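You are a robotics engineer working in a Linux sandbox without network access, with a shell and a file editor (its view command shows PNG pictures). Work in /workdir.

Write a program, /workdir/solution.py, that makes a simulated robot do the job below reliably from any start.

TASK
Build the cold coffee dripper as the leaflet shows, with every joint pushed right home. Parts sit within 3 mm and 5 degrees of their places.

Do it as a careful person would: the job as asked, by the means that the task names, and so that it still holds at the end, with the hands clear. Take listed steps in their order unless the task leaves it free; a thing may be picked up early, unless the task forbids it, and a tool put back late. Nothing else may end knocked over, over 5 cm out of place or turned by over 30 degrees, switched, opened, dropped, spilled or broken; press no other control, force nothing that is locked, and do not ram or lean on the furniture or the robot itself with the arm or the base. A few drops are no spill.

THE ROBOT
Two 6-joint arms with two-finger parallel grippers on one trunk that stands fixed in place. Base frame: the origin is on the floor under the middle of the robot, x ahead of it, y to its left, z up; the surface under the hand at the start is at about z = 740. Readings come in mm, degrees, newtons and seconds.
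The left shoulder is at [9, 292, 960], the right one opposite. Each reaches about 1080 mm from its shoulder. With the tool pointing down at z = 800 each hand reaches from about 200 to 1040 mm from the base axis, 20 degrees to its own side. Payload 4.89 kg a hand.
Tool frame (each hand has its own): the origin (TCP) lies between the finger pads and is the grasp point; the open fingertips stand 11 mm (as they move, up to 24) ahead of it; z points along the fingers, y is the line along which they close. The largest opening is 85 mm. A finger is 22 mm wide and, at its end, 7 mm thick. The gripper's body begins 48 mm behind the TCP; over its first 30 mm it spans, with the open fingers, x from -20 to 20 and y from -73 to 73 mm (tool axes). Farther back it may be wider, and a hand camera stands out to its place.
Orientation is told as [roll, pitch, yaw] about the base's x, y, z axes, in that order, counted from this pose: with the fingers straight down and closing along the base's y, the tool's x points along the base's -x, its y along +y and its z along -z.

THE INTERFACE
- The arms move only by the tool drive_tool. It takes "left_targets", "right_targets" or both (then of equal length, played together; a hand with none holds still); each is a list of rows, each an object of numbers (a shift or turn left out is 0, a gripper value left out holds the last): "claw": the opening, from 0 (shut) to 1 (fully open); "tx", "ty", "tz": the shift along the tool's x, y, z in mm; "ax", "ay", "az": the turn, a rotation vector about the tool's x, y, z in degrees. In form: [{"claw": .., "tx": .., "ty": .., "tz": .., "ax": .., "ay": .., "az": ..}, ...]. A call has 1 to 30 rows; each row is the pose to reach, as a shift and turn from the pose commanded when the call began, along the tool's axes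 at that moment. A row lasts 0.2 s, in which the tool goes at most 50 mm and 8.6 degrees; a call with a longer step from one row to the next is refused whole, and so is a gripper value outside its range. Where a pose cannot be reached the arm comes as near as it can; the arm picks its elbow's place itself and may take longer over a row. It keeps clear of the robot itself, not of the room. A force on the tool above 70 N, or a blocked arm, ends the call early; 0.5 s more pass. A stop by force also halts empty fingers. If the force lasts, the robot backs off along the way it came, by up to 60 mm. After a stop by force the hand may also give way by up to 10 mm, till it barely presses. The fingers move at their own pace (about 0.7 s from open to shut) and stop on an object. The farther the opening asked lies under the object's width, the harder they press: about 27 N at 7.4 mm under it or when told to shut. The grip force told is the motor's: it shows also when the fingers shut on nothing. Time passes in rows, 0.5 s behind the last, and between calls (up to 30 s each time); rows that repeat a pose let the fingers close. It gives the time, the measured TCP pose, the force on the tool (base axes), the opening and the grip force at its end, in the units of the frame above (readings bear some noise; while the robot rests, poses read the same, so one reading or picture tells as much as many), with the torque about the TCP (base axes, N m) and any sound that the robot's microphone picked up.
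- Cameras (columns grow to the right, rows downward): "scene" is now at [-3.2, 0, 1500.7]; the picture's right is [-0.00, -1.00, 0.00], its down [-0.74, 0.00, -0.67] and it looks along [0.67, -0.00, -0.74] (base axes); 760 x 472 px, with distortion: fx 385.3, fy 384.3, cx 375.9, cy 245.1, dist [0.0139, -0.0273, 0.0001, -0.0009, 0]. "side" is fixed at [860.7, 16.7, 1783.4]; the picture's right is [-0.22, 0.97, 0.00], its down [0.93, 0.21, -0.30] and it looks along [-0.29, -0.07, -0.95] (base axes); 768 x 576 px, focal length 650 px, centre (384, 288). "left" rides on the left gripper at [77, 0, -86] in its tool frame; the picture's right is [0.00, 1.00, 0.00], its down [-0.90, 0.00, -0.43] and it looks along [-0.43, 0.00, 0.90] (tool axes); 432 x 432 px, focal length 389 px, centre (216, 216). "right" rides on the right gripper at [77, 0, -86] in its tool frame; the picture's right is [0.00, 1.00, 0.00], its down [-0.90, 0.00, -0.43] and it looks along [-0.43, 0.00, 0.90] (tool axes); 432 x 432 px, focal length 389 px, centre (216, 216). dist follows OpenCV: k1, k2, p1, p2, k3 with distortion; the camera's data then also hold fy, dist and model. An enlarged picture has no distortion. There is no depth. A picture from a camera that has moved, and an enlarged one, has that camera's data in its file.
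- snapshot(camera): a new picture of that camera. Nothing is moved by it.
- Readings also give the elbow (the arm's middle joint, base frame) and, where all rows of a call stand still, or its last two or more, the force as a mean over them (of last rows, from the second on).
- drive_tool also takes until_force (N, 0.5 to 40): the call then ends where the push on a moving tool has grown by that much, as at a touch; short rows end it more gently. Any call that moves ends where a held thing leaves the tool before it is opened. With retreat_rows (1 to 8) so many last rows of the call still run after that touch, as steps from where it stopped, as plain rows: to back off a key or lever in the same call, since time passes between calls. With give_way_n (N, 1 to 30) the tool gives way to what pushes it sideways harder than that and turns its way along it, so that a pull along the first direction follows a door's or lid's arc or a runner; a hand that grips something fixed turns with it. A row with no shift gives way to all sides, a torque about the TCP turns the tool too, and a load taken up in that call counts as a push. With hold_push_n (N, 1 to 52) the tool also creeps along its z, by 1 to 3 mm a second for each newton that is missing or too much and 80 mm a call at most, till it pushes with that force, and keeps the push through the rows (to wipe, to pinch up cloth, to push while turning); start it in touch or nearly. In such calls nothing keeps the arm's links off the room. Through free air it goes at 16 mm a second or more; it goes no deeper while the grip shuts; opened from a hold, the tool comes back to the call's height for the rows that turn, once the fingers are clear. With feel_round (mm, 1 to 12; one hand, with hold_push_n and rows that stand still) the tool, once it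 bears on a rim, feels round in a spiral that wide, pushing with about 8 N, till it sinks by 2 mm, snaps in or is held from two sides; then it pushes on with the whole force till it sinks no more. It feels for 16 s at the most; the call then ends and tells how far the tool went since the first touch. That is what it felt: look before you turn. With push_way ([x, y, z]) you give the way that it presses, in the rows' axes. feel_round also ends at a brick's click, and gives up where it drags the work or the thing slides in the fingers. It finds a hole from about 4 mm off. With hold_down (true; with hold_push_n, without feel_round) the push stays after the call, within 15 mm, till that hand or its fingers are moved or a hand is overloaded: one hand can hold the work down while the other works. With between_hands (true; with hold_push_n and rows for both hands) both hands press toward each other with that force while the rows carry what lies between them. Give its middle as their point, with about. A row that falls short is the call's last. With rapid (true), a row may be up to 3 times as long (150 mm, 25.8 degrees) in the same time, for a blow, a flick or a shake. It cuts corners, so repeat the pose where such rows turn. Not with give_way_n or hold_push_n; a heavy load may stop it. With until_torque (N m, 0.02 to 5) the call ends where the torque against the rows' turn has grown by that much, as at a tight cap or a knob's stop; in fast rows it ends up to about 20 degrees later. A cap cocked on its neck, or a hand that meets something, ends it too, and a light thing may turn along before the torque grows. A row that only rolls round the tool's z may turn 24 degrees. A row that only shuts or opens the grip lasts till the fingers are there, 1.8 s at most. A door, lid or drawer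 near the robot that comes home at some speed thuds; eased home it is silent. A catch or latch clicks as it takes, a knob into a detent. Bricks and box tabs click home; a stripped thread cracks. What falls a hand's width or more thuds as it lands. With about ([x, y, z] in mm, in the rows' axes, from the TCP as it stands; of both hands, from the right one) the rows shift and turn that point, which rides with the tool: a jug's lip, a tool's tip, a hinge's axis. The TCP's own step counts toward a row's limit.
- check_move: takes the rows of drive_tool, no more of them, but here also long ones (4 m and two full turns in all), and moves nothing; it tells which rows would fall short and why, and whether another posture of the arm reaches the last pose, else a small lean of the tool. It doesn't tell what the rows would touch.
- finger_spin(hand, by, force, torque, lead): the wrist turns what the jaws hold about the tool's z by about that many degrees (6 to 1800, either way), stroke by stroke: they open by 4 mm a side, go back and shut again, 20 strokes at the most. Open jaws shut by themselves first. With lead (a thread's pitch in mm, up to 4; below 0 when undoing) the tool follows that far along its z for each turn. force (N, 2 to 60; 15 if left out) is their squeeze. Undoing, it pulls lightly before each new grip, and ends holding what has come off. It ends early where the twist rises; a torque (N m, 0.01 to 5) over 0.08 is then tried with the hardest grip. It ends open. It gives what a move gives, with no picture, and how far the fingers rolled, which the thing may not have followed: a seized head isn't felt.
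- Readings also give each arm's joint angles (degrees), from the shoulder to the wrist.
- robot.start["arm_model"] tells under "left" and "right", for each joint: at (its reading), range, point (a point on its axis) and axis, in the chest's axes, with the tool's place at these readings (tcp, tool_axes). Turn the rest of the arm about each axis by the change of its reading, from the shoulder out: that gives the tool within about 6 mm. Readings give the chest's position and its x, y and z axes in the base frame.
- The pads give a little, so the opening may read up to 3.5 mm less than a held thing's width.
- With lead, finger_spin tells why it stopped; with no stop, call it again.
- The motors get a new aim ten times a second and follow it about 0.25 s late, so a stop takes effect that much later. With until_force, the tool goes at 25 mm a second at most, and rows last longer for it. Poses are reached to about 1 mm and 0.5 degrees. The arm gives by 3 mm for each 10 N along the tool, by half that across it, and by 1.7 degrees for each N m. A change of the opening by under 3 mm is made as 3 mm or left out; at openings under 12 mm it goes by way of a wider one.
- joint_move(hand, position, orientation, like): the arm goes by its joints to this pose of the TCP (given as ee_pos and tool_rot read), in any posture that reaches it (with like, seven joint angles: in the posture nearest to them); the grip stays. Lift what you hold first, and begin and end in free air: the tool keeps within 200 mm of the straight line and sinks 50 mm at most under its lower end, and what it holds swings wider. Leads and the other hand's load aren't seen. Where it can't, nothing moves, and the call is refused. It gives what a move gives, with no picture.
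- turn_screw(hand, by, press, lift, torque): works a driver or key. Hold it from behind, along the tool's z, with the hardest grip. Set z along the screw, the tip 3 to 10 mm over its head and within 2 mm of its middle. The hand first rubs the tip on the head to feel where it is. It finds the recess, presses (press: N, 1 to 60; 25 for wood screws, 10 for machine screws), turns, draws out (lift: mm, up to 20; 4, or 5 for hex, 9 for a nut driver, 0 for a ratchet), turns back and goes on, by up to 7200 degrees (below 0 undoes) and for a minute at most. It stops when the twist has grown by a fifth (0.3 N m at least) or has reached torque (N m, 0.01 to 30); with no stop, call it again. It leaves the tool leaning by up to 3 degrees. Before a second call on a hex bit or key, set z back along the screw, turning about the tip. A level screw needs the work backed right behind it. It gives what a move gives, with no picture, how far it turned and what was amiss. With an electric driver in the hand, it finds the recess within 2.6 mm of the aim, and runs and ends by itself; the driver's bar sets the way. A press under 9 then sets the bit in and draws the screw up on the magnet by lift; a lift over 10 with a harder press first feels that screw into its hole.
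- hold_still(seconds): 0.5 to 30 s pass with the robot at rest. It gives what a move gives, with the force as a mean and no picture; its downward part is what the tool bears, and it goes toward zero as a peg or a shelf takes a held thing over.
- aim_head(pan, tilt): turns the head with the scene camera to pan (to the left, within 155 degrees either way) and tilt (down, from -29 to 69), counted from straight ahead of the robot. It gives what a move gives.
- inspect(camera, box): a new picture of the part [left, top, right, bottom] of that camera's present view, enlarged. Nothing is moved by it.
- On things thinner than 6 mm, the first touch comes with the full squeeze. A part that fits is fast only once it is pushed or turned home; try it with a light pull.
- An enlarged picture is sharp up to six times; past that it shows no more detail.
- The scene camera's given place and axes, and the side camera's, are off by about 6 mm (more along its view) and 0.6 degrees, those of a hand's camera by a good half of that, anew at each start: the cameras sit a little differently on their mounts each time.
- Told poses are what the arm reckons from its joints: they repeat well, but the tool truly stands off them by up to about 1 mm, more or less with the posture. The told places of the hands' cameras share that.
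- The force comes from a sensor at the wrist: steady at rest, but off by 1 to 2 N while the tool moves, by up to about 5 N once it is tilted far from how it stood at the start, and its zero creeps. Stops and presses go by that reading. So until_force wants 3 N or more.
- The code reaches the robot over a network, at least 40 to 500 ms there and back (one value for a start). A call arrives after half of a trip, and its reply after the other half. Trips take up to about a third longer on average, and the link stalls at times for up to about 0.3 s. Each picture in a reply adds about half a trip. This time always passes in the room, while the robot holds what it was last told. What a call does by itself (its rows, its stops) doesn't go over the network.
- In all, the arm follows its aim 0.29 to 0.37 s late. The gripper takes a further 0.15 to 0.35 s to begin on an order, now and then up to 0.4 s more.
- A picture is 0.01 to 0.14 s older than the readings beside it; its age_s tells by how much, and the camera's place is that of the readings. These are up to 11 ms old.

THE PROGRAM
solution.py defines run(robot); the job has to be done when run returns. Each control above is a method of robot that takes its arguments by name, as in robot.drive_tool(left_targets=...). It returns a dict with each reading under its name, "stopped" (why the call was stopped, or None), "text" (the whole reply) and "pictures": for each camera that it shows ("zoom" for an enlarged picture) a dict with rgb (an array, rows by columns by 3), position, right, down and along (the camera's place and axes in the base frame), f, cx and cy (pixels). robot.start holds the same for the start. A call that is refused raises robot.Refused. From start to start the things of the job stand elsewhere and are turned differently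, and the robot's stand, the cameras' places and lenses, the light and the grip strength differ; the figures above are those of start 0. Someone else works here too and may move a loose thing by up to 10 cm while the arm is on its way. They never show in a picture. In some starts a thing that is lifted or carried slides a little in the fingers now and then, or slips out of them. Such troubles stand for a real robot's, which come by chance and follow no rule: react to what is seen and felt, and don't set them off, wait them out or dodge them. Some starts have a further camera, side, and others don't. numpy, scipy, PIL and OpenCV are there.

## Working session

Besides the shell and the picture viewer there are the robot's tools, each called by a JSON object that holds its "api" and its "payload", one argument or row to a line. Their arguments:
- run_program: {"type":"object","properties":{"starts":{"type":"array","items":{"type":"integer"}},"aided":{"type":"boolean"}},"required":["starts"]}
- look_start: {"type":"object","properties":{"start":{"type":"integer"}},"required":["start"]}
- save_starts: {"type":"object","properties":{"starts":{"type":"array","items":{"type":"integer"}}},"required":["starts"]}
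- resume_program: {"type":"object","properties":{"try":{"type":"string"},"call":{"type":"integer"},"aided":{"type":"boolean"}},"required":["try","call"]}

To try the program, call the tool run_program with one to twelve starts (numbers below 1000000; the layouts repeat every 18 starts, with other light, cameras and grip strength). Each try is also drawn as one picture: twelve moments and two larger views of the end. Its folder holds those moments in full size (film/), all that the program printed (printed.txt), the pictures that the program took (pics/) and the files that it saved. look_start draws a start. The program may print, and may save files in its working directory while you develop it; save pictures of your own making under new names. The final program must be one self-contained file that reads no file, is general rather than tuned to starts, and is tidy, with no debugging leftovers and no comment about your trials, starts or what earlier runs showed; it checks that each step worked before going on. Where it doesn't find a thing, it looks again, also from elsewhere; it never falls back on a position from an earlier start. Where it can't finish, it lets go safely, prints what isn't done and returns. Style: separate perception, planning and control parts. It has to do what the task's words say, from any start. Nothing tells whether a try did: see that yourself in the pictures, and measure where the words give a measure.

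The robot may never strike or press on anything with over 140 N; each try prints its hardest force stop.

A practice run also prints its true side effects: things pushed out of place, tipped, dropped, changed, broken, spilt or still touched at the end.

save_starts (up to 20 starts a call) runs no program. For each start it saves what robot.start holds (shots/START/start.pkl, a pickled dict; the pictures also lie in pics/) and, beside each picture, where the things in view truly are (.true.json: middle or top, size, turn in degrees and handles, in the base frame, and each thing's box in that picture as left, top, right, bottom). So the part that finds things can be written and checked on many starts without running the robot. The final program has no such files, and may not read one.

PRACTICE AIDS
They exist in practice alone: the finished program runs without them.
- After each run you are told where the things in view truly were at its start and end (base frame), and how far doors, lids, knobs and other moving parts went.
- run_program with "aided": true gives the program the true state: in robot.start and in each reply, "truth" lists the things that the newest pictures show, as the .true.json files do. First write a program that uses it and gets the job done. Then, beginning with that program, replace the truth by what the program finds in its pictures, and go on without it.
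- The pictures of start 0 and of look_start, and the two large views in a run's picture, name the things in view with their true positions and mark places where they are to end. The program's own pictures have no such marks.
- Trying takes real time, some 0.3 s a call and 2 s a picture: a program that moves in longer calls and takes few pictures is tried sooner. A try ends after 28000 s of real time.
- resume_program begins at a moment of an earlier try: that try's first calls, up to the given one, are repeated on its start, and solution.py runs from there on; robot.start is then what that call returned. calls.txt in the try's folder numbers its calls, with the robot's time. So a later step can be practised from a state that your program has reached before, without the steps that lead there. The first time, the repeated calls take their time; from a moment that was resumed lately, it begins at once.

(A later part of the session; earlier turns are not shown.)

```bash
cd /workdir; cat > summ2.py <<'E'
import json,glob,pickle,numpy as np
for i in range(18):
    th={}
    for f in glob.glob(f'shots/{i}/pics/*.true.json'):
        for t in json.load(open(f))['things']:
            th[(t['name'],tuple(t['centre']))]=t
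    print('==',i)
    for k,t in sorted(th.items()):
        if t['name'] in('filter cup','drip tank','coffee beaker') or t.get('tilt') or (i<2 and 'leaf' in t['name']):
            print('   ',{a:b for a,b in t.items() if a!='box'})
E
python3 summ2.py
cat > solution.py <<'E'
import numpy as np
def run(robot):
    s=robot.start
    print(robot, dir(robot))
    r=robot.inspect(camera='scene',box=[280,60,460,190])
    print(r['text'])
    print({k:v for k,v in r['pictures']['zoom'].items() if k!='rgb'}, r['pictures']['zoom']['rgb'].shape)
    for b in ([286,76,370,140],[366,76,450,140],[286,125,370,189],[366,125,450,189]):
        r=robot.inspect(camera='scene',box=b)
        print({k:v for k,v in r['pictures']['zoom'].items() if k!='rgb'}, r['pictures']['zoom']['rgb'].shape)
    r=robot.inspect(camera='scene',box=[180,180,370,320])
    r=robot.inspect(camera='scene',box=[350,180,540,320])
E
```

```text
== 0
    {'name': 'coffee beaker', 'centre': [528.0, 95.0, 786.0], 'size': [58.0, 58.0, 72.0], 'yaw': 42.0, 'tilt': 0, 'foot_top_z': [750.0, 822.0]}
    {'name': 'drip tank', 'centre': [804.0, -290.0, 792.0], 'size': [58.0, 58.0, 85.0], 'yaw': 56.0, 'tilt': 0, 'foot_top_z': [750.0, 835.0]}
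    {'name': 'filter cup', 'centre': [735.0, 330.0, 782.0], 'size': [51.0, 51.0, 65.0], 'yaw': 111.0, 'tilt': 0, 'foot_top_z': [750.0, 815.0]}
== 1
    {'name': 'coffee beaker', 'centre': [441.0, 155.0, 786.0], 'size': [58.0, 58.0, 72.0], 'yaw': 18.0, 'tilt': 0, 'foot_top_z': [750.0, 822.0]}
    {'name': 'coffee dripper leaflet', 'centre': [892.0, 166.0, 873.0], 'size': [420.0, 193.0, 265.0], 'yaw': -94.0, 'tilt': 0, 'foot_top_z': [740.0, 1005.0]}
    {'name': 'drip tank', 'centre': [707.0, -147.0, 792.0], 'size': [58.0, 58.0, 85.0], 'yaw': -96.0, 'tilt': 0, 'foot_top_z': [750.0, 835.0]}
    {'name': 'drip tank lid', 'centre': [408.0, -113.0, 762.0], 'size': [58.0, 58.0, 27.0], 'yaw': -82.0, 'tilt': 23, 'foot_top_z': [737.0, 787.0]}
    {'name': 'filter cup', 'centre': [693.0, 439.0, 775.0], 'size': [51.0, 51.0, 65.0], 'yaw': 154.0, 'tilt': 90, 'foot_top_z': [740.0, 810.0]}
== 2
    {'name': 'coffee beaker', 'centre': [394.0, 142.0, 783.0], 'size': [58.0, 58.0, 72.0], 'yaw': 124.0, 'tilt': 20, 'foot_top_z': [735.0, 831.0]}
    {'name': 'drip tank', 'centre': [604.0, -268.0, 792.0], 'size': [58.0, 58.0, 85.0], 'yaw': 145.0, 'tilt': 0, 'foot_top_z': [750.0, 835.0]}
    {'name': 'drip tank lid', 'centre': [405.0, -225.0, 760.0], 'size': [58.0, 58.0, 27.0], 'yaw': -16.0, 'tilt': 18, 'foot_top_z': [736.0, 784.0]}
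    {'name': 'filter cup', 'centre': [527.0, 327.0, 782.0], 'size': [51.0, 51.0, 65.0], 'yaw': -115.0, 'tilt': 0, 'foot_top_z': [750.0, 815.0]}
== 3
    {'name': 'coffee beaker', 'centre': [626.0, 193.0, 786.0], 'size': [58.0, 58.0, 72.0], 'yaw': -16.0, 'tilt': 0, 'foot_top_z': [750.0, 822.0]}
    {'name': 'drip tank', 'centre': [811.0, -320.0, 792.0], 'size': [58.0, 58.0, 85.0], 'yaw': 2.0, 'tilt': 0, 'foot_top_z': [750.0, 835.0]}
    {'name': 'drip tank lid', 'centre': [503.0, -124.0, 761.0], 'size': [58.0, 58.0, 27.0], 'yaw': -144.0, 'tilt': 22, 'foot_top_z': [734.0, 789.0]}
    {'name': 'filter cup', 'centre': [546.0, 279.0, 782.0], 'size': [51.0, 51.0, 65.0], 'yaw': 29.0, 'tilt': 0, 'foot_top_z': [750.0, 815.0]}
== 4
    {'name': 'coffee beaker', 'centre': [432.0, 44.0, 786.0], 'size': [58.0, 58.0, 72.0], 'yaw': 4.0, 'tilt': 0, 'foot_top_z': [750.0, 822.0]}
    {'name': 'drip tank', 'centre': [557.0, -152.0, 778.0], 'size': [58.0, 58.0, 85.0], 'yaw': 73.0, 'tilt': 90, 'foot_top_z': [738.0, 819.0]}
    {'name': 'filter cup', 'centre': [741.0, 311.0, 769.0], 'size': [51.0, 51.0, 65.0], 'yaw': 87.0, 'tilt': 96, 'foot_top_z': [735.0, 802.0]}
== 5
    {'name': 'coffee beaker', 'centre': [572.0, 49.0, 786.0], 'size': [58.0, 58.0, 72.0], 'yaw': 168.0, 'tilt': 0, 'foot_top_z': [750.0, 822.0]}
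    {'name': 'drip tank', 'centre': [840.0, -160.0, 792.0], 'size': [58.0, 58.0, 85.0], 'yaw': 146.0, 'tilt': 0, 'foot_top_z': [750.0, 835.0]}
    {'name': 'filter cup', 'centre': [754.0, 393.0, 782.0], 'size': [51.0, 51.0, 65.0], 'yaw': -102.0, 'tilt': 0, 'foot_top_z': [750.0, 815.0]}
== 6
    {'name': 'coffee beaker', 'centre': [396.0, 58.0, 786.0], 'size': [58.0, 58.0, 72.0], 'yaw': -81.0, 'tilt': 0, 'foot_top_z': [750.0, 822.0]}
    {'name': 'drip tank', 'centre': [401.0, -348.0, 792.0], 'size': [58.0, 58.0, 85.0], 'yaw': -88.0, 'tilt': 0, 'foot_top_z': [750.0, 835.0]}
    {'name': 'filter cup', 'centre': [521.0, 182.0, 782.0], 'size': [51.0, 51.0, 65.0], 'yaw': -12.0, 'tilt': 0, 'foot_top_z': [750.0, 815.0]}
== 7
    {'name': 'coffee beaker', 'centre': [584.0, 136.0, 786.0], 'size': [58.0, 58.0, 72.0], 'yaw': -139.0, 'tilt': 0, 'foot_top_z': [750.0, 822.0]}
    {'name': 'drip tank', 'centre': [743.0, -295.0, 792.0], 'size': [58.0, 58.0, 85.0], 'yaw': 1.0, 'tilt': 0, 'foot_top_z': [750.0, 835.0]}
    {'name': 'filter cup', 'centre': [535.0, 416.0, 765.0], 'size': [51.0, 51.0, 65.0], 'yaw': -177.0, 'tilt': 90, 'foot_top_z': [730.0, 800.0]}
== 8
    {'name': 'coffee beaker', 'centre': [578.0, 260.0, 786.0], 'size': [58.0, 58.0, 72.0], 'yaw': 148.0, 'tilt': 0, 'foot_top_z': [750.0, 822.0]}
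    {'name': 'drip tank', 'centre': [739.0, -247.0, 792.0], 'size': [58.0, 58.0, 85.0], 'yaw': 33.0, 'tilt': 0, 'foot_top_z': [750.0, 835.0]}
    {'name': 'drip tank lid', 'centre': [459.0, 78.0, 761.0], 'size': [58.0, 58.0, 27.0], 'yaw': 166.0, 'tilt': 21, 'foot_top_z': [736.0, 786.0]}
    {'name': 'filter cup', 'centre': [638.0, 364.0, 779.0], 'size': [51.0, 51.0, 65.0], 'yaw': -138.0, 'tilt': 58, 'foot_top_z': [732.0, 826.0]}
== 9
    {'name': 'coffee beaker', 'centre': [543.0, 246.0, 786.0], 'size': [58.0, 58.0, 72.0], 'yaw': 79.0, 'tilt': 0, 'foot_top_z': [750.0, 822.0]}
    {'name': 'drip tank', 'centre': [653.0, -123.0, 778.0], 'size': [58.0, 58.0, 85.0], 'yaw': -113.0, 'tilt': 90, 'foot_top_z': [738.0, 819.0]}
    {'name': 'filter cup', 'centre': [708.0, 389.0, 782.0], 'size': [51.0, 51.0, 65.0], 'yaw': 163.0, 'tilt': 0, 'foot_top_z': [750.0, 815.0]}
    {'name': 'narrow plank', 'centre': [506.0, -75.0, 754.0], 'size': [120.0, 58.0, 12.0], 'yaw': -87.0, 'tilt': 16, 'foot_top_z': [740.0, 768.0]}
== 10
    {'name': 'coffee beaker', 'centre': [571.0, 219.0, 786.0], 'size': [58.0, 58.0, 72.0], 'yaw': -12.0, 'tilt': 0, 'foot_top_z': [750.0, 822.0]}
    {'name': 'drip tank', 'centre': [751.0, -270.0, 792.0], 'size': [58.0, 58.0, 85.0], 'yaw': 113.0, 'tilt': 0, 'foot_top_z': [750.0, 835.0]}
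    {'name': 'filter cup', 'centre': [639.0, 480.0, 765.0], 'size': [51.0, 51.0, 65.0], 'yaw': -178.0, 'tilt': 90, 'foot_top_z': [730.0, 800.0]}
== 11
    {'name': 'coffee beaker', 'centre': [489.0, 13.0, 786.0], 'size': [58.0, 58.0, 72.0], 'yaw': 116.0, 'tilt': 0, 'foot_top_z': [750.0, 822.0]}
    {'name': 'drip tank', 'centre': [477.0, -296.0, 792.0], 'size': [58.0, 58.0, 85.0], 'yaw': 109.0, 'tilt': 0, 'foot_top_z': [750.0, 835.0]}
    {'name': 'filter cup', 'centre': [478.0, 306.0, 782.0], 'size': [51.0, 51.0, 65.0], 'yaw': 8.0, 'tilt': 0, 'foot_top_z': [750.0, 815.0]}
    {'name': 'narrow plank', 'centre': [785.0, -342.0, 755.0], 'size': [120.0, 58.0, 12.0], 'yaw': 167.0, 'tilt': 9, 'foot_top_z': [740.0, 771.0]}
== 12
    {'name': 'coffee beaker', 'centre': [453.0, 45.0, 782.0], 'size': [58.0, 58.0, 72.0], 'yaw': -64.0, 'tilt': 17, 'foot_top_z': [737.0, 828.0]}
    {'name': 'drip tank', 'centre': [748.0, -246.0, 792.0], 'size': [58.0, 58.0, 85.0], 'yaw': 154.0, 'tilt': 0, 'foot_top_z': [750.0, 835.0]}
    {'name': 'filter cup', 'centre': [604.0, 414.0, 768.0], 'size': [51.0, 51.0, 65.0], 'yaw': -173.0, 'tilt': 66, 'foot_top_z': [727.0, 808.0]}
    {'name': 'narrow plank', 'centre': [784.0, -420.0, 755.0], 'size': [120.0, 58.0, 12.0], 'yaw': -107.0, 'tilt': 9, 'foot_top_z': [740.0, 770.0]}
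== 13
    {'name': 'coffee beaker', 'centre': [463.0, 39.0, 786.0], 'size': [58.0, 58.0, 72.0], 'yaw': 48.0, 'tilt': 0, 'foot_top_z': [750.0, 822.0]}
    {'name': 'drip tank', 'centre': [597.0, -144.0, 778.0], 'size': [58.0, 58.0, 85.0], 'yaw': 70.0, 'tilt': 90, 'foot_top_z': [738.0, 819.0]}
    {'name': 'filter cup', 'centre': [692.0, 391.0, 782.0], 'size': [51.0, 51.0, 65.0], 'yaw': 74.0, 'tilt': 0, 'foot_top_z': [750.0, 815.0]}
== 14
    {'name': 'coffee beaker', 'centre': [700.0, -28.0, 786.0], 'size': [58.0, 58.0, 72.0], 'yaw': 31.0, 'tilt': 0, 'foot_top_z': [750.0, 822.0]}
    {'name': 'drip tank', 'centre': [753.0, -320.0, 792.0], 'size': [58.0, 58.0, 85.0], 'yaw': -95.0, 'tilt': 0, 'foot_top_z': [750.0, 835.0]}
    {'name': 'filter cup', 'centre': [487.0, 343.0, 782.0], 'size': [51.0, 51.0, 65.0], 'yaw': 107.0, 'tilt': 0, 'foot_top_z': [750.0, 815.0]}
== 15
    {'name': 'coffee beaker', 'centre': [416.0, 67.0, 786.0], 'size': [58.0, 58.0, 72.0], 'yaw': 12.0, 'tilt': 0, 'foot_top_z': [750.0, 822.0]}
    {'name': 'drip tank', 'centre': [441.0, -376.0, 792.0], 'size': [58.0, 58.0, 85.0], 'yaw': 154.0, 'tilt': 0, 'foot_top_z': [750.0, 835.0]}
    {'name': 'filter cup', 'centre': [522.0, 338.0, 782.0], 'size': [51.0, 51.0, 65.0], 'yaw': 75.0, 'tilt': 0, 'foot_top_z': [750.0, 815.0]}
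    {'name': 'narrow plank', 'centre': [405.0, -74.0, 754.0], 'size': [120.0, 58.0, 12.0], 'yaw': 92.0, 'tilt': 15, 'foot_top_z': [740.0, 767.0]}
== 16
    {'name': 'coffee beaker', 'centre': [402.0, 98.0, 784.0], 'size': [58.0, 58.0, 72.0], 'yaw': 37.0, 'tilt': 23, 'foot_top_z': [735.0, 832.0]}
    {'name': 'drip tank', 'centre': [707.0, -234.0, 792.0], 'size': [58.0, 58.0, 85.0], 'yaw': 92.0, 'tilt': 0, 'foot_top_z': [750.0, 835.0]}
    {'name': 'drip tank lid', 'centre': [408.0, -126.0, 761.0], 'size': [58.0, 58.0, 27.0], 'yaw': -93.0, 'tilt': 20, 'foot_top_z': [738.0, 784.0]}
    {'name': 'filter cup', 'centre': [451.0, 398.0, 782.0], 'size': [51.0, 51.0, 65.0], 'yaw': 151.0, 'tilt': 0, 'foot_top_z': [750.0, 815.0]}
== 17
    {'name': 'coffee beaker', 'centre': [414.0, 254.0, 786.0], 'size': [58.0, 58.0, 72.0], 'yaw': 74.0, 'tilt': 0, 'foot_top_z': [750.0, 822.0]}
    {'name': 'drip tank', 'centre': [543.0, -146.0, 778.0], 'size': [58.0, 58.0, 85.0], 'yaw': -113.0, 'tilt': 90, 'foot_top_z': [744.0, 813.0]}
    {'name': 'filter cup', 'centre': [640.0, 360.0, 782.0], 'size': [51.0, 51.0, 65.0], 'yaw': -11.0, 'tilt': 0, 'foot_top_z': [750.0, 815.0]}
```

{"api": "run_program", "payload": {
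  "starts": [4],
  "aided": true
}}

```text
start 4: the program ran to its end; ended at 1 s after 7 calls; force stops 0; side effects: none; picture: runs/002_start4/film.png
truly, at the start (base frame, mm): dripper base middle [541.0, 49.0, 761.0], turned -88.0 degrees; coffee beaker middle [432.0, 44.0, 786.0], turned 4.0 degrees; tall upright middle [502.0, 298.0, 807.0], turned -88.0 degrees; tall upright middle [499.0, 368.0, 807.0], turned -88.0 degrees; wide plank middle [475.0, 230.0, 756.0], turned 168.0 degrees; short upright middle [519.0, -202.0, 801.0], turned -88.0 degrees; short upright middle [522.0, -272.0, 801.0], turned -88.0 degrees; narrow plank middle [690.0, -38.0, 756.0], turned 167.0 degrees; filter cup middle [741.0, 311.0, 769.0], turned 87.0 degrees; drip spreader middle [446.0, -251.0, 762.0], turned -46.0 degrees; drip tank middle [557.0, -152.0, 778.0], turned 73.0 degrees; drip tank lid middle [674.0, -294.0, 763.0], turned -1.0 degrees; coffee dripper parts board middle [571.0, 50.0, 756.0], turned -88.0 degrees; coffee dripper leaflet middle [909.0, 35.0, 873.0], turned -91.0 degrees
truly, at the end (base frame, mm): dripper base middle [541.0, 49.0, 761.0], turned -88.0 degrees; coffee beaker middle [432.0, 44.0, 786.0], turned 4.0 degrees; tall upright middle [502.0, 298.0, 807.0], turned -88.0 degrees; tall upright middle [499.0, 368.0, 807.0], turned -88.0 degrees; wide plank middle [475.0, 230.0, 756.0], turned 168.0 degrees; short upright middle [519.0, -202.0, 801.0], turned -88.0 degrees; short upright middle [522.0, -272.0, 801.0], turned -88.0 degrees; narrow plank middle [690.0, -38.0, 756.0], turned 167.0 degrees; filter cup middle [741.0, 311.0, 769.0], turned 87.0 degrees; drip spreader middle [446.0, -251.0, 762.0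], turned -46.0 degrees; drip tank middle [557.0, -152.0, 778.0], turned 73.0 degrees; drip tank lid middle [674.0, -294.0, 763.0], turned -1.0 degrees; coffee dripper parts board middle [571.0, 50.0, 756.0], turned -88.0 degrees; coffee dripper leaflet middle [909.0, 35.0, 873.0], turned -91.0 degrees
<__main__.Robot object at 0x7f70579bc980> ['Refused', '__class__', '__copy__', '__deepcopy__', '__delattr__', '__dict__', '__dir__', '__doc__', '__eq__', '__firstlineno__', '__format__', '__ge__', '__getattr__', '__getattribute__', '__getstate__', '__gt__', '__hash__', '__init__', '__init_subclass__', '__le__', '__lt__', '__module__', '__ne__', '__new__', '__reduce__', '__reduce_ex__', '__repr__', '__setattr__', '__sizeof__', '__static_attributes__', '__str__', '__subclasshook__', '__weakref__', '_answer', '_n', 'start']
3.63 times; it has an f, cx and cy of its own
{'position': array([-7.6000e+00,  1.2000e+00,  1.4945e+03]), 'right': array([ 0.0161, -0.9999,  0.    ]), 'down': array([-0.7905, -0.0127, -0.6124]), 'along': array([ 0.6123,  0.0099, -0.7906]), 'f': 1348.5, 'cx': 401.1, 'cy': 672.9, 'age_s': 0.022} (473, 760, 3)
{'position': array([-7.6000e+00,  1.2000e+00,  1.4945e+03]), 'right': array([ 0.0161, -0.9999,  0.    ]), 'down': array([-0.7905, -0.0128, -0.6124]), 'along': array([ 0.6123,  0.0099, -0.7906]), 'f': 2737.9, 'cx': 731.7, 'cy': 1247.8, 'age_s': 0.023} (473, 760, 3)
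{'position': array([-7.6000e+00,  1.2000e+00,  1.4945e+03]), 'right': array([ 0.0161, -0.9999,  0.    ]), 'down': array([-0.7905, -0.0128, -0.6124]), 'along': array([ 0.6123,  0.0099, -0.7906]), 'f': 2741.7, 'cx': 143.0, 'cy': 1249.5, 'age_s': 0.023} (473, 760, 3)
{'position': array([-7.6000e+00,  1.2000e+00,  1.4945e+03]), 'right': array([ 0.0161, -0.9999,  0.    ]), 'down': array([-0.7905, -0.0127, -0.6124]), 'along': array([ 0.6123,  0.0099, -0.7906]), 'f': 2737.9, 'cx': 732.0, 'cy': 886.5, 'age_s': 0.043} (473, 760, 3)
{'position': array([-7.6000e+00,  1.2000e+00,  1.4945e+03]), 'right': array([ 0.0161, -0.9999,  0.    ]), 'down': array([-0.7905, -0.0127, -0.6124]), 'along': array([ 0.6123,  0.0099, -0.7906]), 'f': 2741.7, 'cx': 143.0, 'cy': 887.7, 'age_s': 0.033} (473, 760, 3)
```

```bash
cd /workdir; ls -R runs/002_start4 | head -50; cat runs/002_start4/calls.txt; cd runs/002_start4/pics; python3 -c "
import cv2,numpy as np,glob
f=sorted(glob.glob('*zoom*.png'));print(f)
i=[cv2.imread(x) for x in f]
cv2.imwrite('/workdir/v.png',np.vstack([np.hstack(i[1:3]),np.hstack(i[3:5])]))
cv2.imwrite('/workdir/v2.png',np.hstack(i[5:7]))
"
```

```text
runs/002_start4:
calls.txt
film
film.png
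pics
printed.txt
solution.py

runs/002_start4/film:
00_0s.png
01_0s.png
02_0s.png
03_0s.png
04_0s.png
05_0s.png
06_1s.png
07_1s.png
08_1s.png
09_1s.png
10_1s.png
11_1s.png

runs/002_start4/pics:
000_left.json
000_left.png
000_right.json
000_right.png
000_scene.json
000_scene.png
000_side.json
000_side.png
001_zoom.json
001_zoom.png
002_zoom.json
002_zoom.png
003_zoom.json
003_zoom.png
004_zoom.json
004_zoom.png
005_zoom.json
005_zoom.png
006_zoom.json
006_zoom.png
007_zoom.json
007_zoom.png
1 0.1 s inspect
2 0.3 s inspect
3 0.5 s inspect
4 0.7 s inspect
5 0.9 s inspect
6 1.1 s inspect
7 1.3 s inspect
['001_zoom.png', '002_zoom.png', '003_zoom.png', '004_zoom.png', '005_zoom.png', '006_zoom.png', '007_zoom.png']
```

View /workdir/v.png

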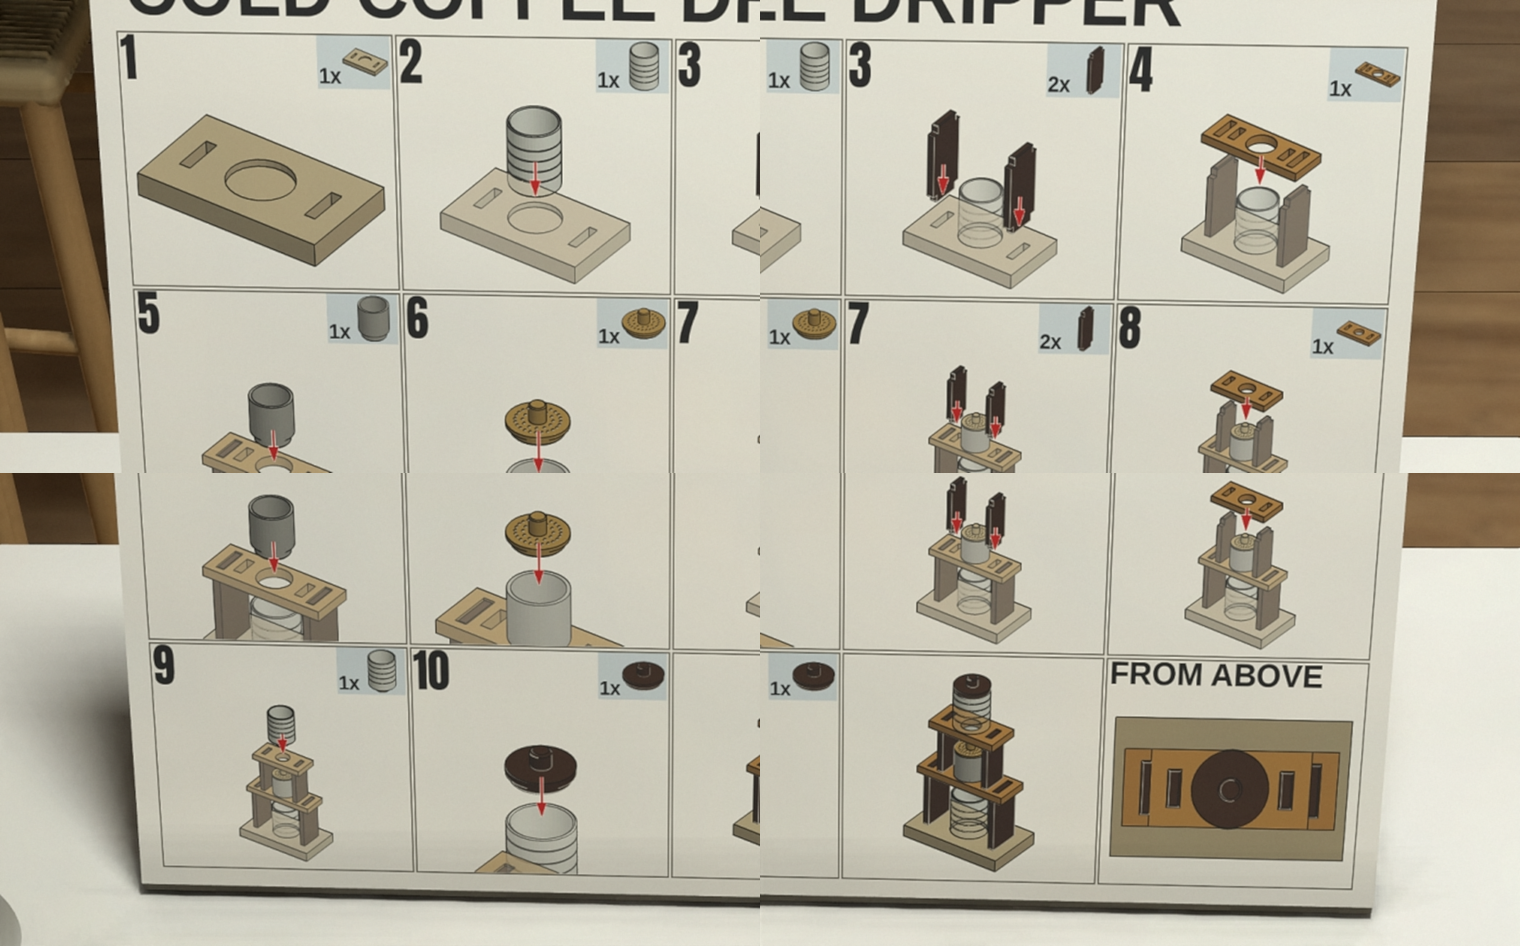

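View /workdir/v2.png

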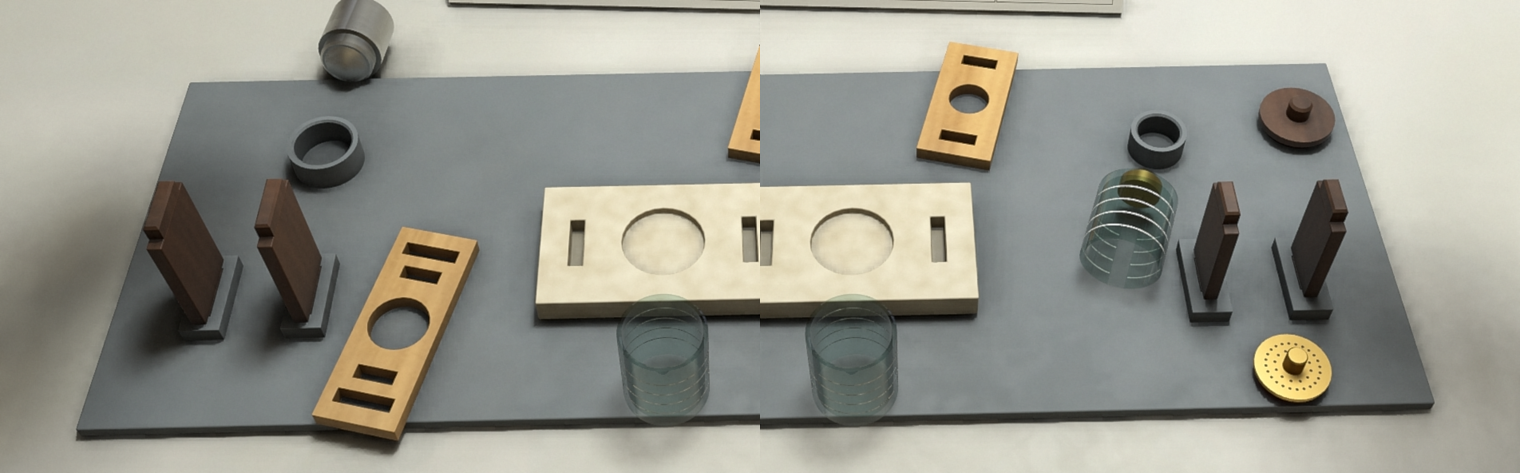

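```bash
mkdir -p /workdir/dev; cd /workdir; cat > dev/probe_lib.py <<'E'
import numpy as np, pickle, time
from scipy.spatial.transform import Rotation as Rot
R0=np.diag([-1.,1.,-1.])
def rot_of(rpy): return Rot.from_euler('xyz',rpy,degrees=True).as_matrix()@R0
class B:
    def __init__(s,robot):
        s.r=robot; s.last=robot.start; s.log=[]
    def pose(s,h): return np.array(s.last[h+'_ee_pos'],float), rot_of(s.last[h+'_tool_rot'])
    def rows(s,h,p,R,claw=None,step=40,ang=7):
        p0,Ra=s.pose(h)
        d=Ra.T@(np.array(p,float)-p0); w=np.degrees(Rot.from_matrix(Ra.T@R).as_rotvec())
        n=int(max(1,np.ceil(np.linalg.norm(d)/step),np.ceil(np.linalg.norm(w)/ang)))
        out=[]
        for i in range(1,n+1):
            v=np.r_[d,w]*i/n
            row=dict(zip(['tx','ty','tz','ax','ay','az'],map(float,v)))
            if claw is not None: row['claw']=claw
            out.append(row)
        return out
    def go(s,h,p,rpy=(0,0,0),claw=None,step=40,**k):
        R=rot_of(rpy) if np.shape(rpy)==(3,) else rpy
        while True:
            rows=s.rows(h,p,R,claw,step)
            s.last=s.r.drive_tool(**{h+'_targets':rows[:30]},**k)
            if len(rows)<=30 or s.last['stopped']: break
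        q,Rq=s.pose(h)
        print(h,'go',np.round(p,1),'err',np.round(q-p,1),np.round(np.degrees(Rot.from_matrix(Rq@R.T).as_rotvec()),2),'F',s.last[h+'_contact_force'],'w',s.last[h+'_width'],s.last['stopped'],list(s.last.get('pictures',{})),s.last['time_s'])
        return s.last
    def zoom(s,cam,box,tag=''):
        r=s.r.inspect(camera=cam,box=[int(b) for b in box]); p=r['pictures']['zoom']
        s.log.append(dict(tag=tag,cam=cam,pic=p,box=box,state={k:v for k,v in s.last.items() if k not in('pictures','arm_model')})); return p
    def snap(s,cam,tag=''):
        r=s.r.snapshot(camera=cam); p=r['pictures'][cam]
        s.log.append(dict(tag=tag,cam=cam,pic=p,box=None,state={k:v for k,v in s.last.items() if k not in('pictures','arm_model')})); return p
    def save(s,n='log.pkl'): pickle.dump(s.log,open(n,'wb'))
def thing(robot,name,k=0):
    return [t for t in robot.start['truth'] if t['name']==name][k]
E
cat dev/probe_lib.py > solution.py; cat >> solution.py <<'E'
def run(robot):
    b=B(robot)
    print(robot.start['truth'])
    c=np.array(thing(robot,'dripper base')['centre'])
    r=b.go('right',[560,-450,1050]); print(r['text']); print(r.keys())
    for p,rpy in (([c[0]+0,c[1],900],(0,0,0)),([c[0],c[1],900],(0,0,60)),([c[0],c[1],900],(0,0,-60)),([c[0]+40,c[1],900],(0,20,0))):
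        b.go('left',p,rpy)
        b.snap('left')
        b.zoom('left',[108,60,324,276])
    r=robot.snapshot(camera='left'); print(r.keys(), r['text'])
    b.zoom('left',[0,0,432,432])
    b.zoom('left',[0,100,432,200])
    b.go('left',[c[0],c[1]+200,1000],claw=0)
    b.snap('left')
    print(robot.check_move(left_targets=[{'tx':-500}])['text'])
    b.save()
E
```

```text
(no output)
```

{"api": "run_program", "payload": {
  "starts": [0],
  "aided": true
}}

```text
start 0: the program ran to its end; ended at 16 s after 19 calls; force stops 0; side effects: none; picture: runs/003_start0/film.png
truly, at the start (base frame, mm): dripper base middle [645.0, -47.0, 761.0], turned -89.0 degrees; coffee beaker middle [528.0, 95.0, 786.0], turned 42.0 degrees; tall upright middle [610.0, 203.0, 807.0], turned -89.0 degrees; tall upright middle [609.0, 273.0, 807.0], turned -89.0 degrees; wide plank middle [773.0, 33.0, 756.0], turned 88.0 degrees; short upright middle [619.0, -297.0, 801.0], turned -89.0 degrees; short upright middle [620.0, -367.0, 801.0], turned -89.0 degrees; narrow plank middle [801.0, -168.0, 756.0], turned 54.0 degrees; filter cup middle [735.0, 330.0, 782.0], turned 111.0 degrees; drip spreader middle [692.0, -327.0, 762.0], turned -111.0 degrees; drip tank middle [804.0, -290.0, 792.0], turned 56.0 degrees; drip tank lid middle [523.0, -167.0, 763.0], turned -178.0 degrees; coffee dripper parts board middle [675.0, -46.0, 756.0], turned -89.0 degrees
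truly, at the end (base frame, mm): dripper base middle [645.0, -47.0, 761.0], turned -89.0 degrees; coffee beaker middle [528.0, 95.0, 786.0], turned 42.0 degrees; tall upright middle [610.0, 203.0, 807.0], turned -89.0 degrees; tall upright middle [609.0, 273.0, 807.0], turned -89.0 degrees; wide plank middle [773.0, 33.0, 756.0], turned 88.0 degrees; short upright middle [619.0, -297.0, 801.0], turned -89.0 degrees; short upright middle [620.0, -367.0, 801.0], turned -89.0 degrees; narrow plank middle [801.0, -168.0, 756.0], turned 54.0 degrees; filter cup middle [735.0, 330.0, 782.0], turned 111.0 degrees; drip spreader middle [692.0, -327.0, 762.0], turned -111.0 degrees; drip tank middle [804.0, -290.0, 792.0], turned 56.0 degrees; drip tank lid middle [523.0, -167.0, 763.0], turned -178.0 degrees; coffee dripper parts board middle [675.0, -46.0, 756.0], turned -89.0 degrees; coffee dripper leaflet middle [977.0, -57.0, 873.0], turned -90.0 degrees
, 792.0], 'size': [58.0, 58.0, 85.0], 'yaw': 56.0, 'tilt': 0, 'foot_top_z': [750.0, 835.0]}, {'name': 'drip tank lid', 'centre': [523.0, -167.0, 763.0], 'size': [58.0, 58.0, 27.0], 'yaw': -178.0, 'tilt': 0, 'foot_top_z': [750.0, 777.0]}, {'name': 'coffee dripper parts board', 'centre': [675.0, -46.0, 756.0], 'size': [780.0, 320.0, 33.0], 'yaw': -89.0, 'tilt': 0, 'foot_top_z': [740.0, 773.0]}]
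right go [ 560 -450 1050] err [0.2 0.  0.1] [ 0.1 -0.1 -0.1] F [-0.4, -0.1, -0.2] w 85.1 None [] 1.1
time_s: 1.1
left_ee_pos: [554.4, 80.1, 1008.0]
left_tool_rot: [0.0, 0.0, 0.0]
left_contact_force: [0.2, -0.3, -0.1]
left_wrist_torque: [0.02, 0.03, -0.01]
left_width: 85.1
left_finger_force: 0.2
left_joint angles: [21.6, 15.2, 0.0, 92.6, 107.8, 90.0, 21.6]
left_elbow: [161.1, 372.1, 1370.1]
right_ee_pos: [560.2, -450.0, 1050.1]
right_tool_rot: [0.1, -0.1, -0.1]
right_contact_force: [-0.4, -0.1, -0.2]
right_wrist_torque: [0.0, -0.04, 0.0]
right_width: 85.1
right_finger_force: 0.0
right_joint angles: [-19.0, 0.2, 0.0, 103.5, 103.8, 89.8, -19.0]
right_elbow: [64.0, -414.1, 1384.9]
right joints allow a turn about the tool's z of: [190.0, -150.0]
chest position: [0.0, -0.0, 960.2]
chest axes: [[1.0, 0.0, 0.0], [0.0, 1.0, 0.0001], [0.0, -0.0001, 1.0]]
head pan, tilt: [0.0, 47.9]
dict_keys(['stopped', 'text', 'time_s', 'left_ee_pos', 'left_tool_rot', 'left_contact_force', 'left_wrist_torque', 'left_width', 'left_finger_force', 'left_joint angles', 'left_elbow', 'right_ee_pos', 'right_tool_rot', 'right_contact_force', 'right_wrist_torque', 'right_width', 'right_finger_force', 'right_joint angles', 'right_elbow', "right joints allow a turn about the tool's z of", 'chest position', 'chest axes', 'head pan, tilt', 'truth', 'pictures'])
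left go [645. -47. 900.] err [-0.2 -0.1 -0.2] [ 0.1  0.2 -0. ] F [-0.3, -0.6, 0.6] w 85.1 None [] 2.9
left go [645. -47. 900.] err [-0.4  0.2  0.3] [0.05 0.09 0.1 ] F [-0.6, -0.1, -0.5] w 85.1 None [] 5.7
left go [645. -47. 900.] err [0.5 0.2 0.1] [-0.26 -0.15 -0.3 ] F [-0.4, -0.3, -0.2] w 85.1 None [] 10.3
left go [685. -47. 900.] err [-0.2  0.2  0.3] [ 0.28 -0.2  -0.  ] F [-0.9, -0.9, 0.3] w 85.1 None [] 13.3
dict_keys(['stopped', 'text', 'taken', 'truth', 'pictures']) taken
left go [ 645.  153. 1000.] err [-0.9  0.5 -1.1] [-0.3  0.2  0. ] F [-0.8, -1.0, -0.1] w 0.0 None [] 16.1
left hand would fall short: row 1 (row 1: joint 3 at its end (1 is at the shoulder); short by 247.0 mm and 0.0 degrees; no clear posture reaches the last pose from here)
```

```bash
cd /workdir; ls runs/003_start0 runs/003_start0/pics; cat > dev/mont.py <<'E'
import sys,cv2,numpy as np
def mont(ims,cols,size=None,out='/workdir/v.png',labels=None):
    ims=[cv2.imread(i) if isinstance(i,str) else i for i in ims]
    if size: ims=[cv2.resize(i,None,fx=size/max(i.shape[:2]),fy=size/max(i.shape[:2]),interpolation=cv2.INTER_AREA if size<max(i.shape[:2]) else cv2.INTER_CUBIC) for i in ims]
    H=max(i.shape[0] for i in ims);W=max(i.shape[1] for i in ims)
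    rows=(len(ims)+cols-1)//cols
    M=np.zeros((rows*H,cols*W,3),np.uint8)
    for k,i in enumerate(ims):
        r,c=divmod(k,cols);M[r*H:r*H+i.shape[0],c*W:c*W+i.shape[1]]=i
        if labels: cv2.putText(M,str(labels[k]),(c*W+4,r*H+16),0,0.5,(0,0,255),1,cv2.LINE_AA)
    cv2.imwrite(out,M)
if __name__=='__main__':
    import os
    mont(sys.argv[3:],int(sys.argv[1]),int(sys.argv[2]) or None,labels=[os.path.basename(a) for a in sys.argv[3:]])
E
python3 dev/mont.py 4 0 $(ls runs/003_start0/pics/*.png | grep -v 000_); cat runs/003_start0/pics/00[12]*.json
```

```text
runs/003_start0:
calls.txt
film
film.png
log.pkl
pics
printed.txt
solution.py

runs/003_start0/pics:
000_left.json
000_left.png
000_right.json
000_right.png
000_scene.json
000_scene.png
000_side.json
000_side.png
003_left.json
003_left.png
004_zoom.json
004_zoom.png
007_left.json
007_left.png
008_zoom.json
008_zoom.png
010_left.json
010_left.png
011_zoom.json
011_zoom.png
014_left.json
014_left.png
015_zoom.json
015_zoom.png
016_left.json
016_left.png
017_zoom.json
017_zoom.png
018_zoom.json
018_zoom.png
020_left.json
020_left.pngcat: 'runs/003_start0/pics/00[12]*.json': No such file or directory
```

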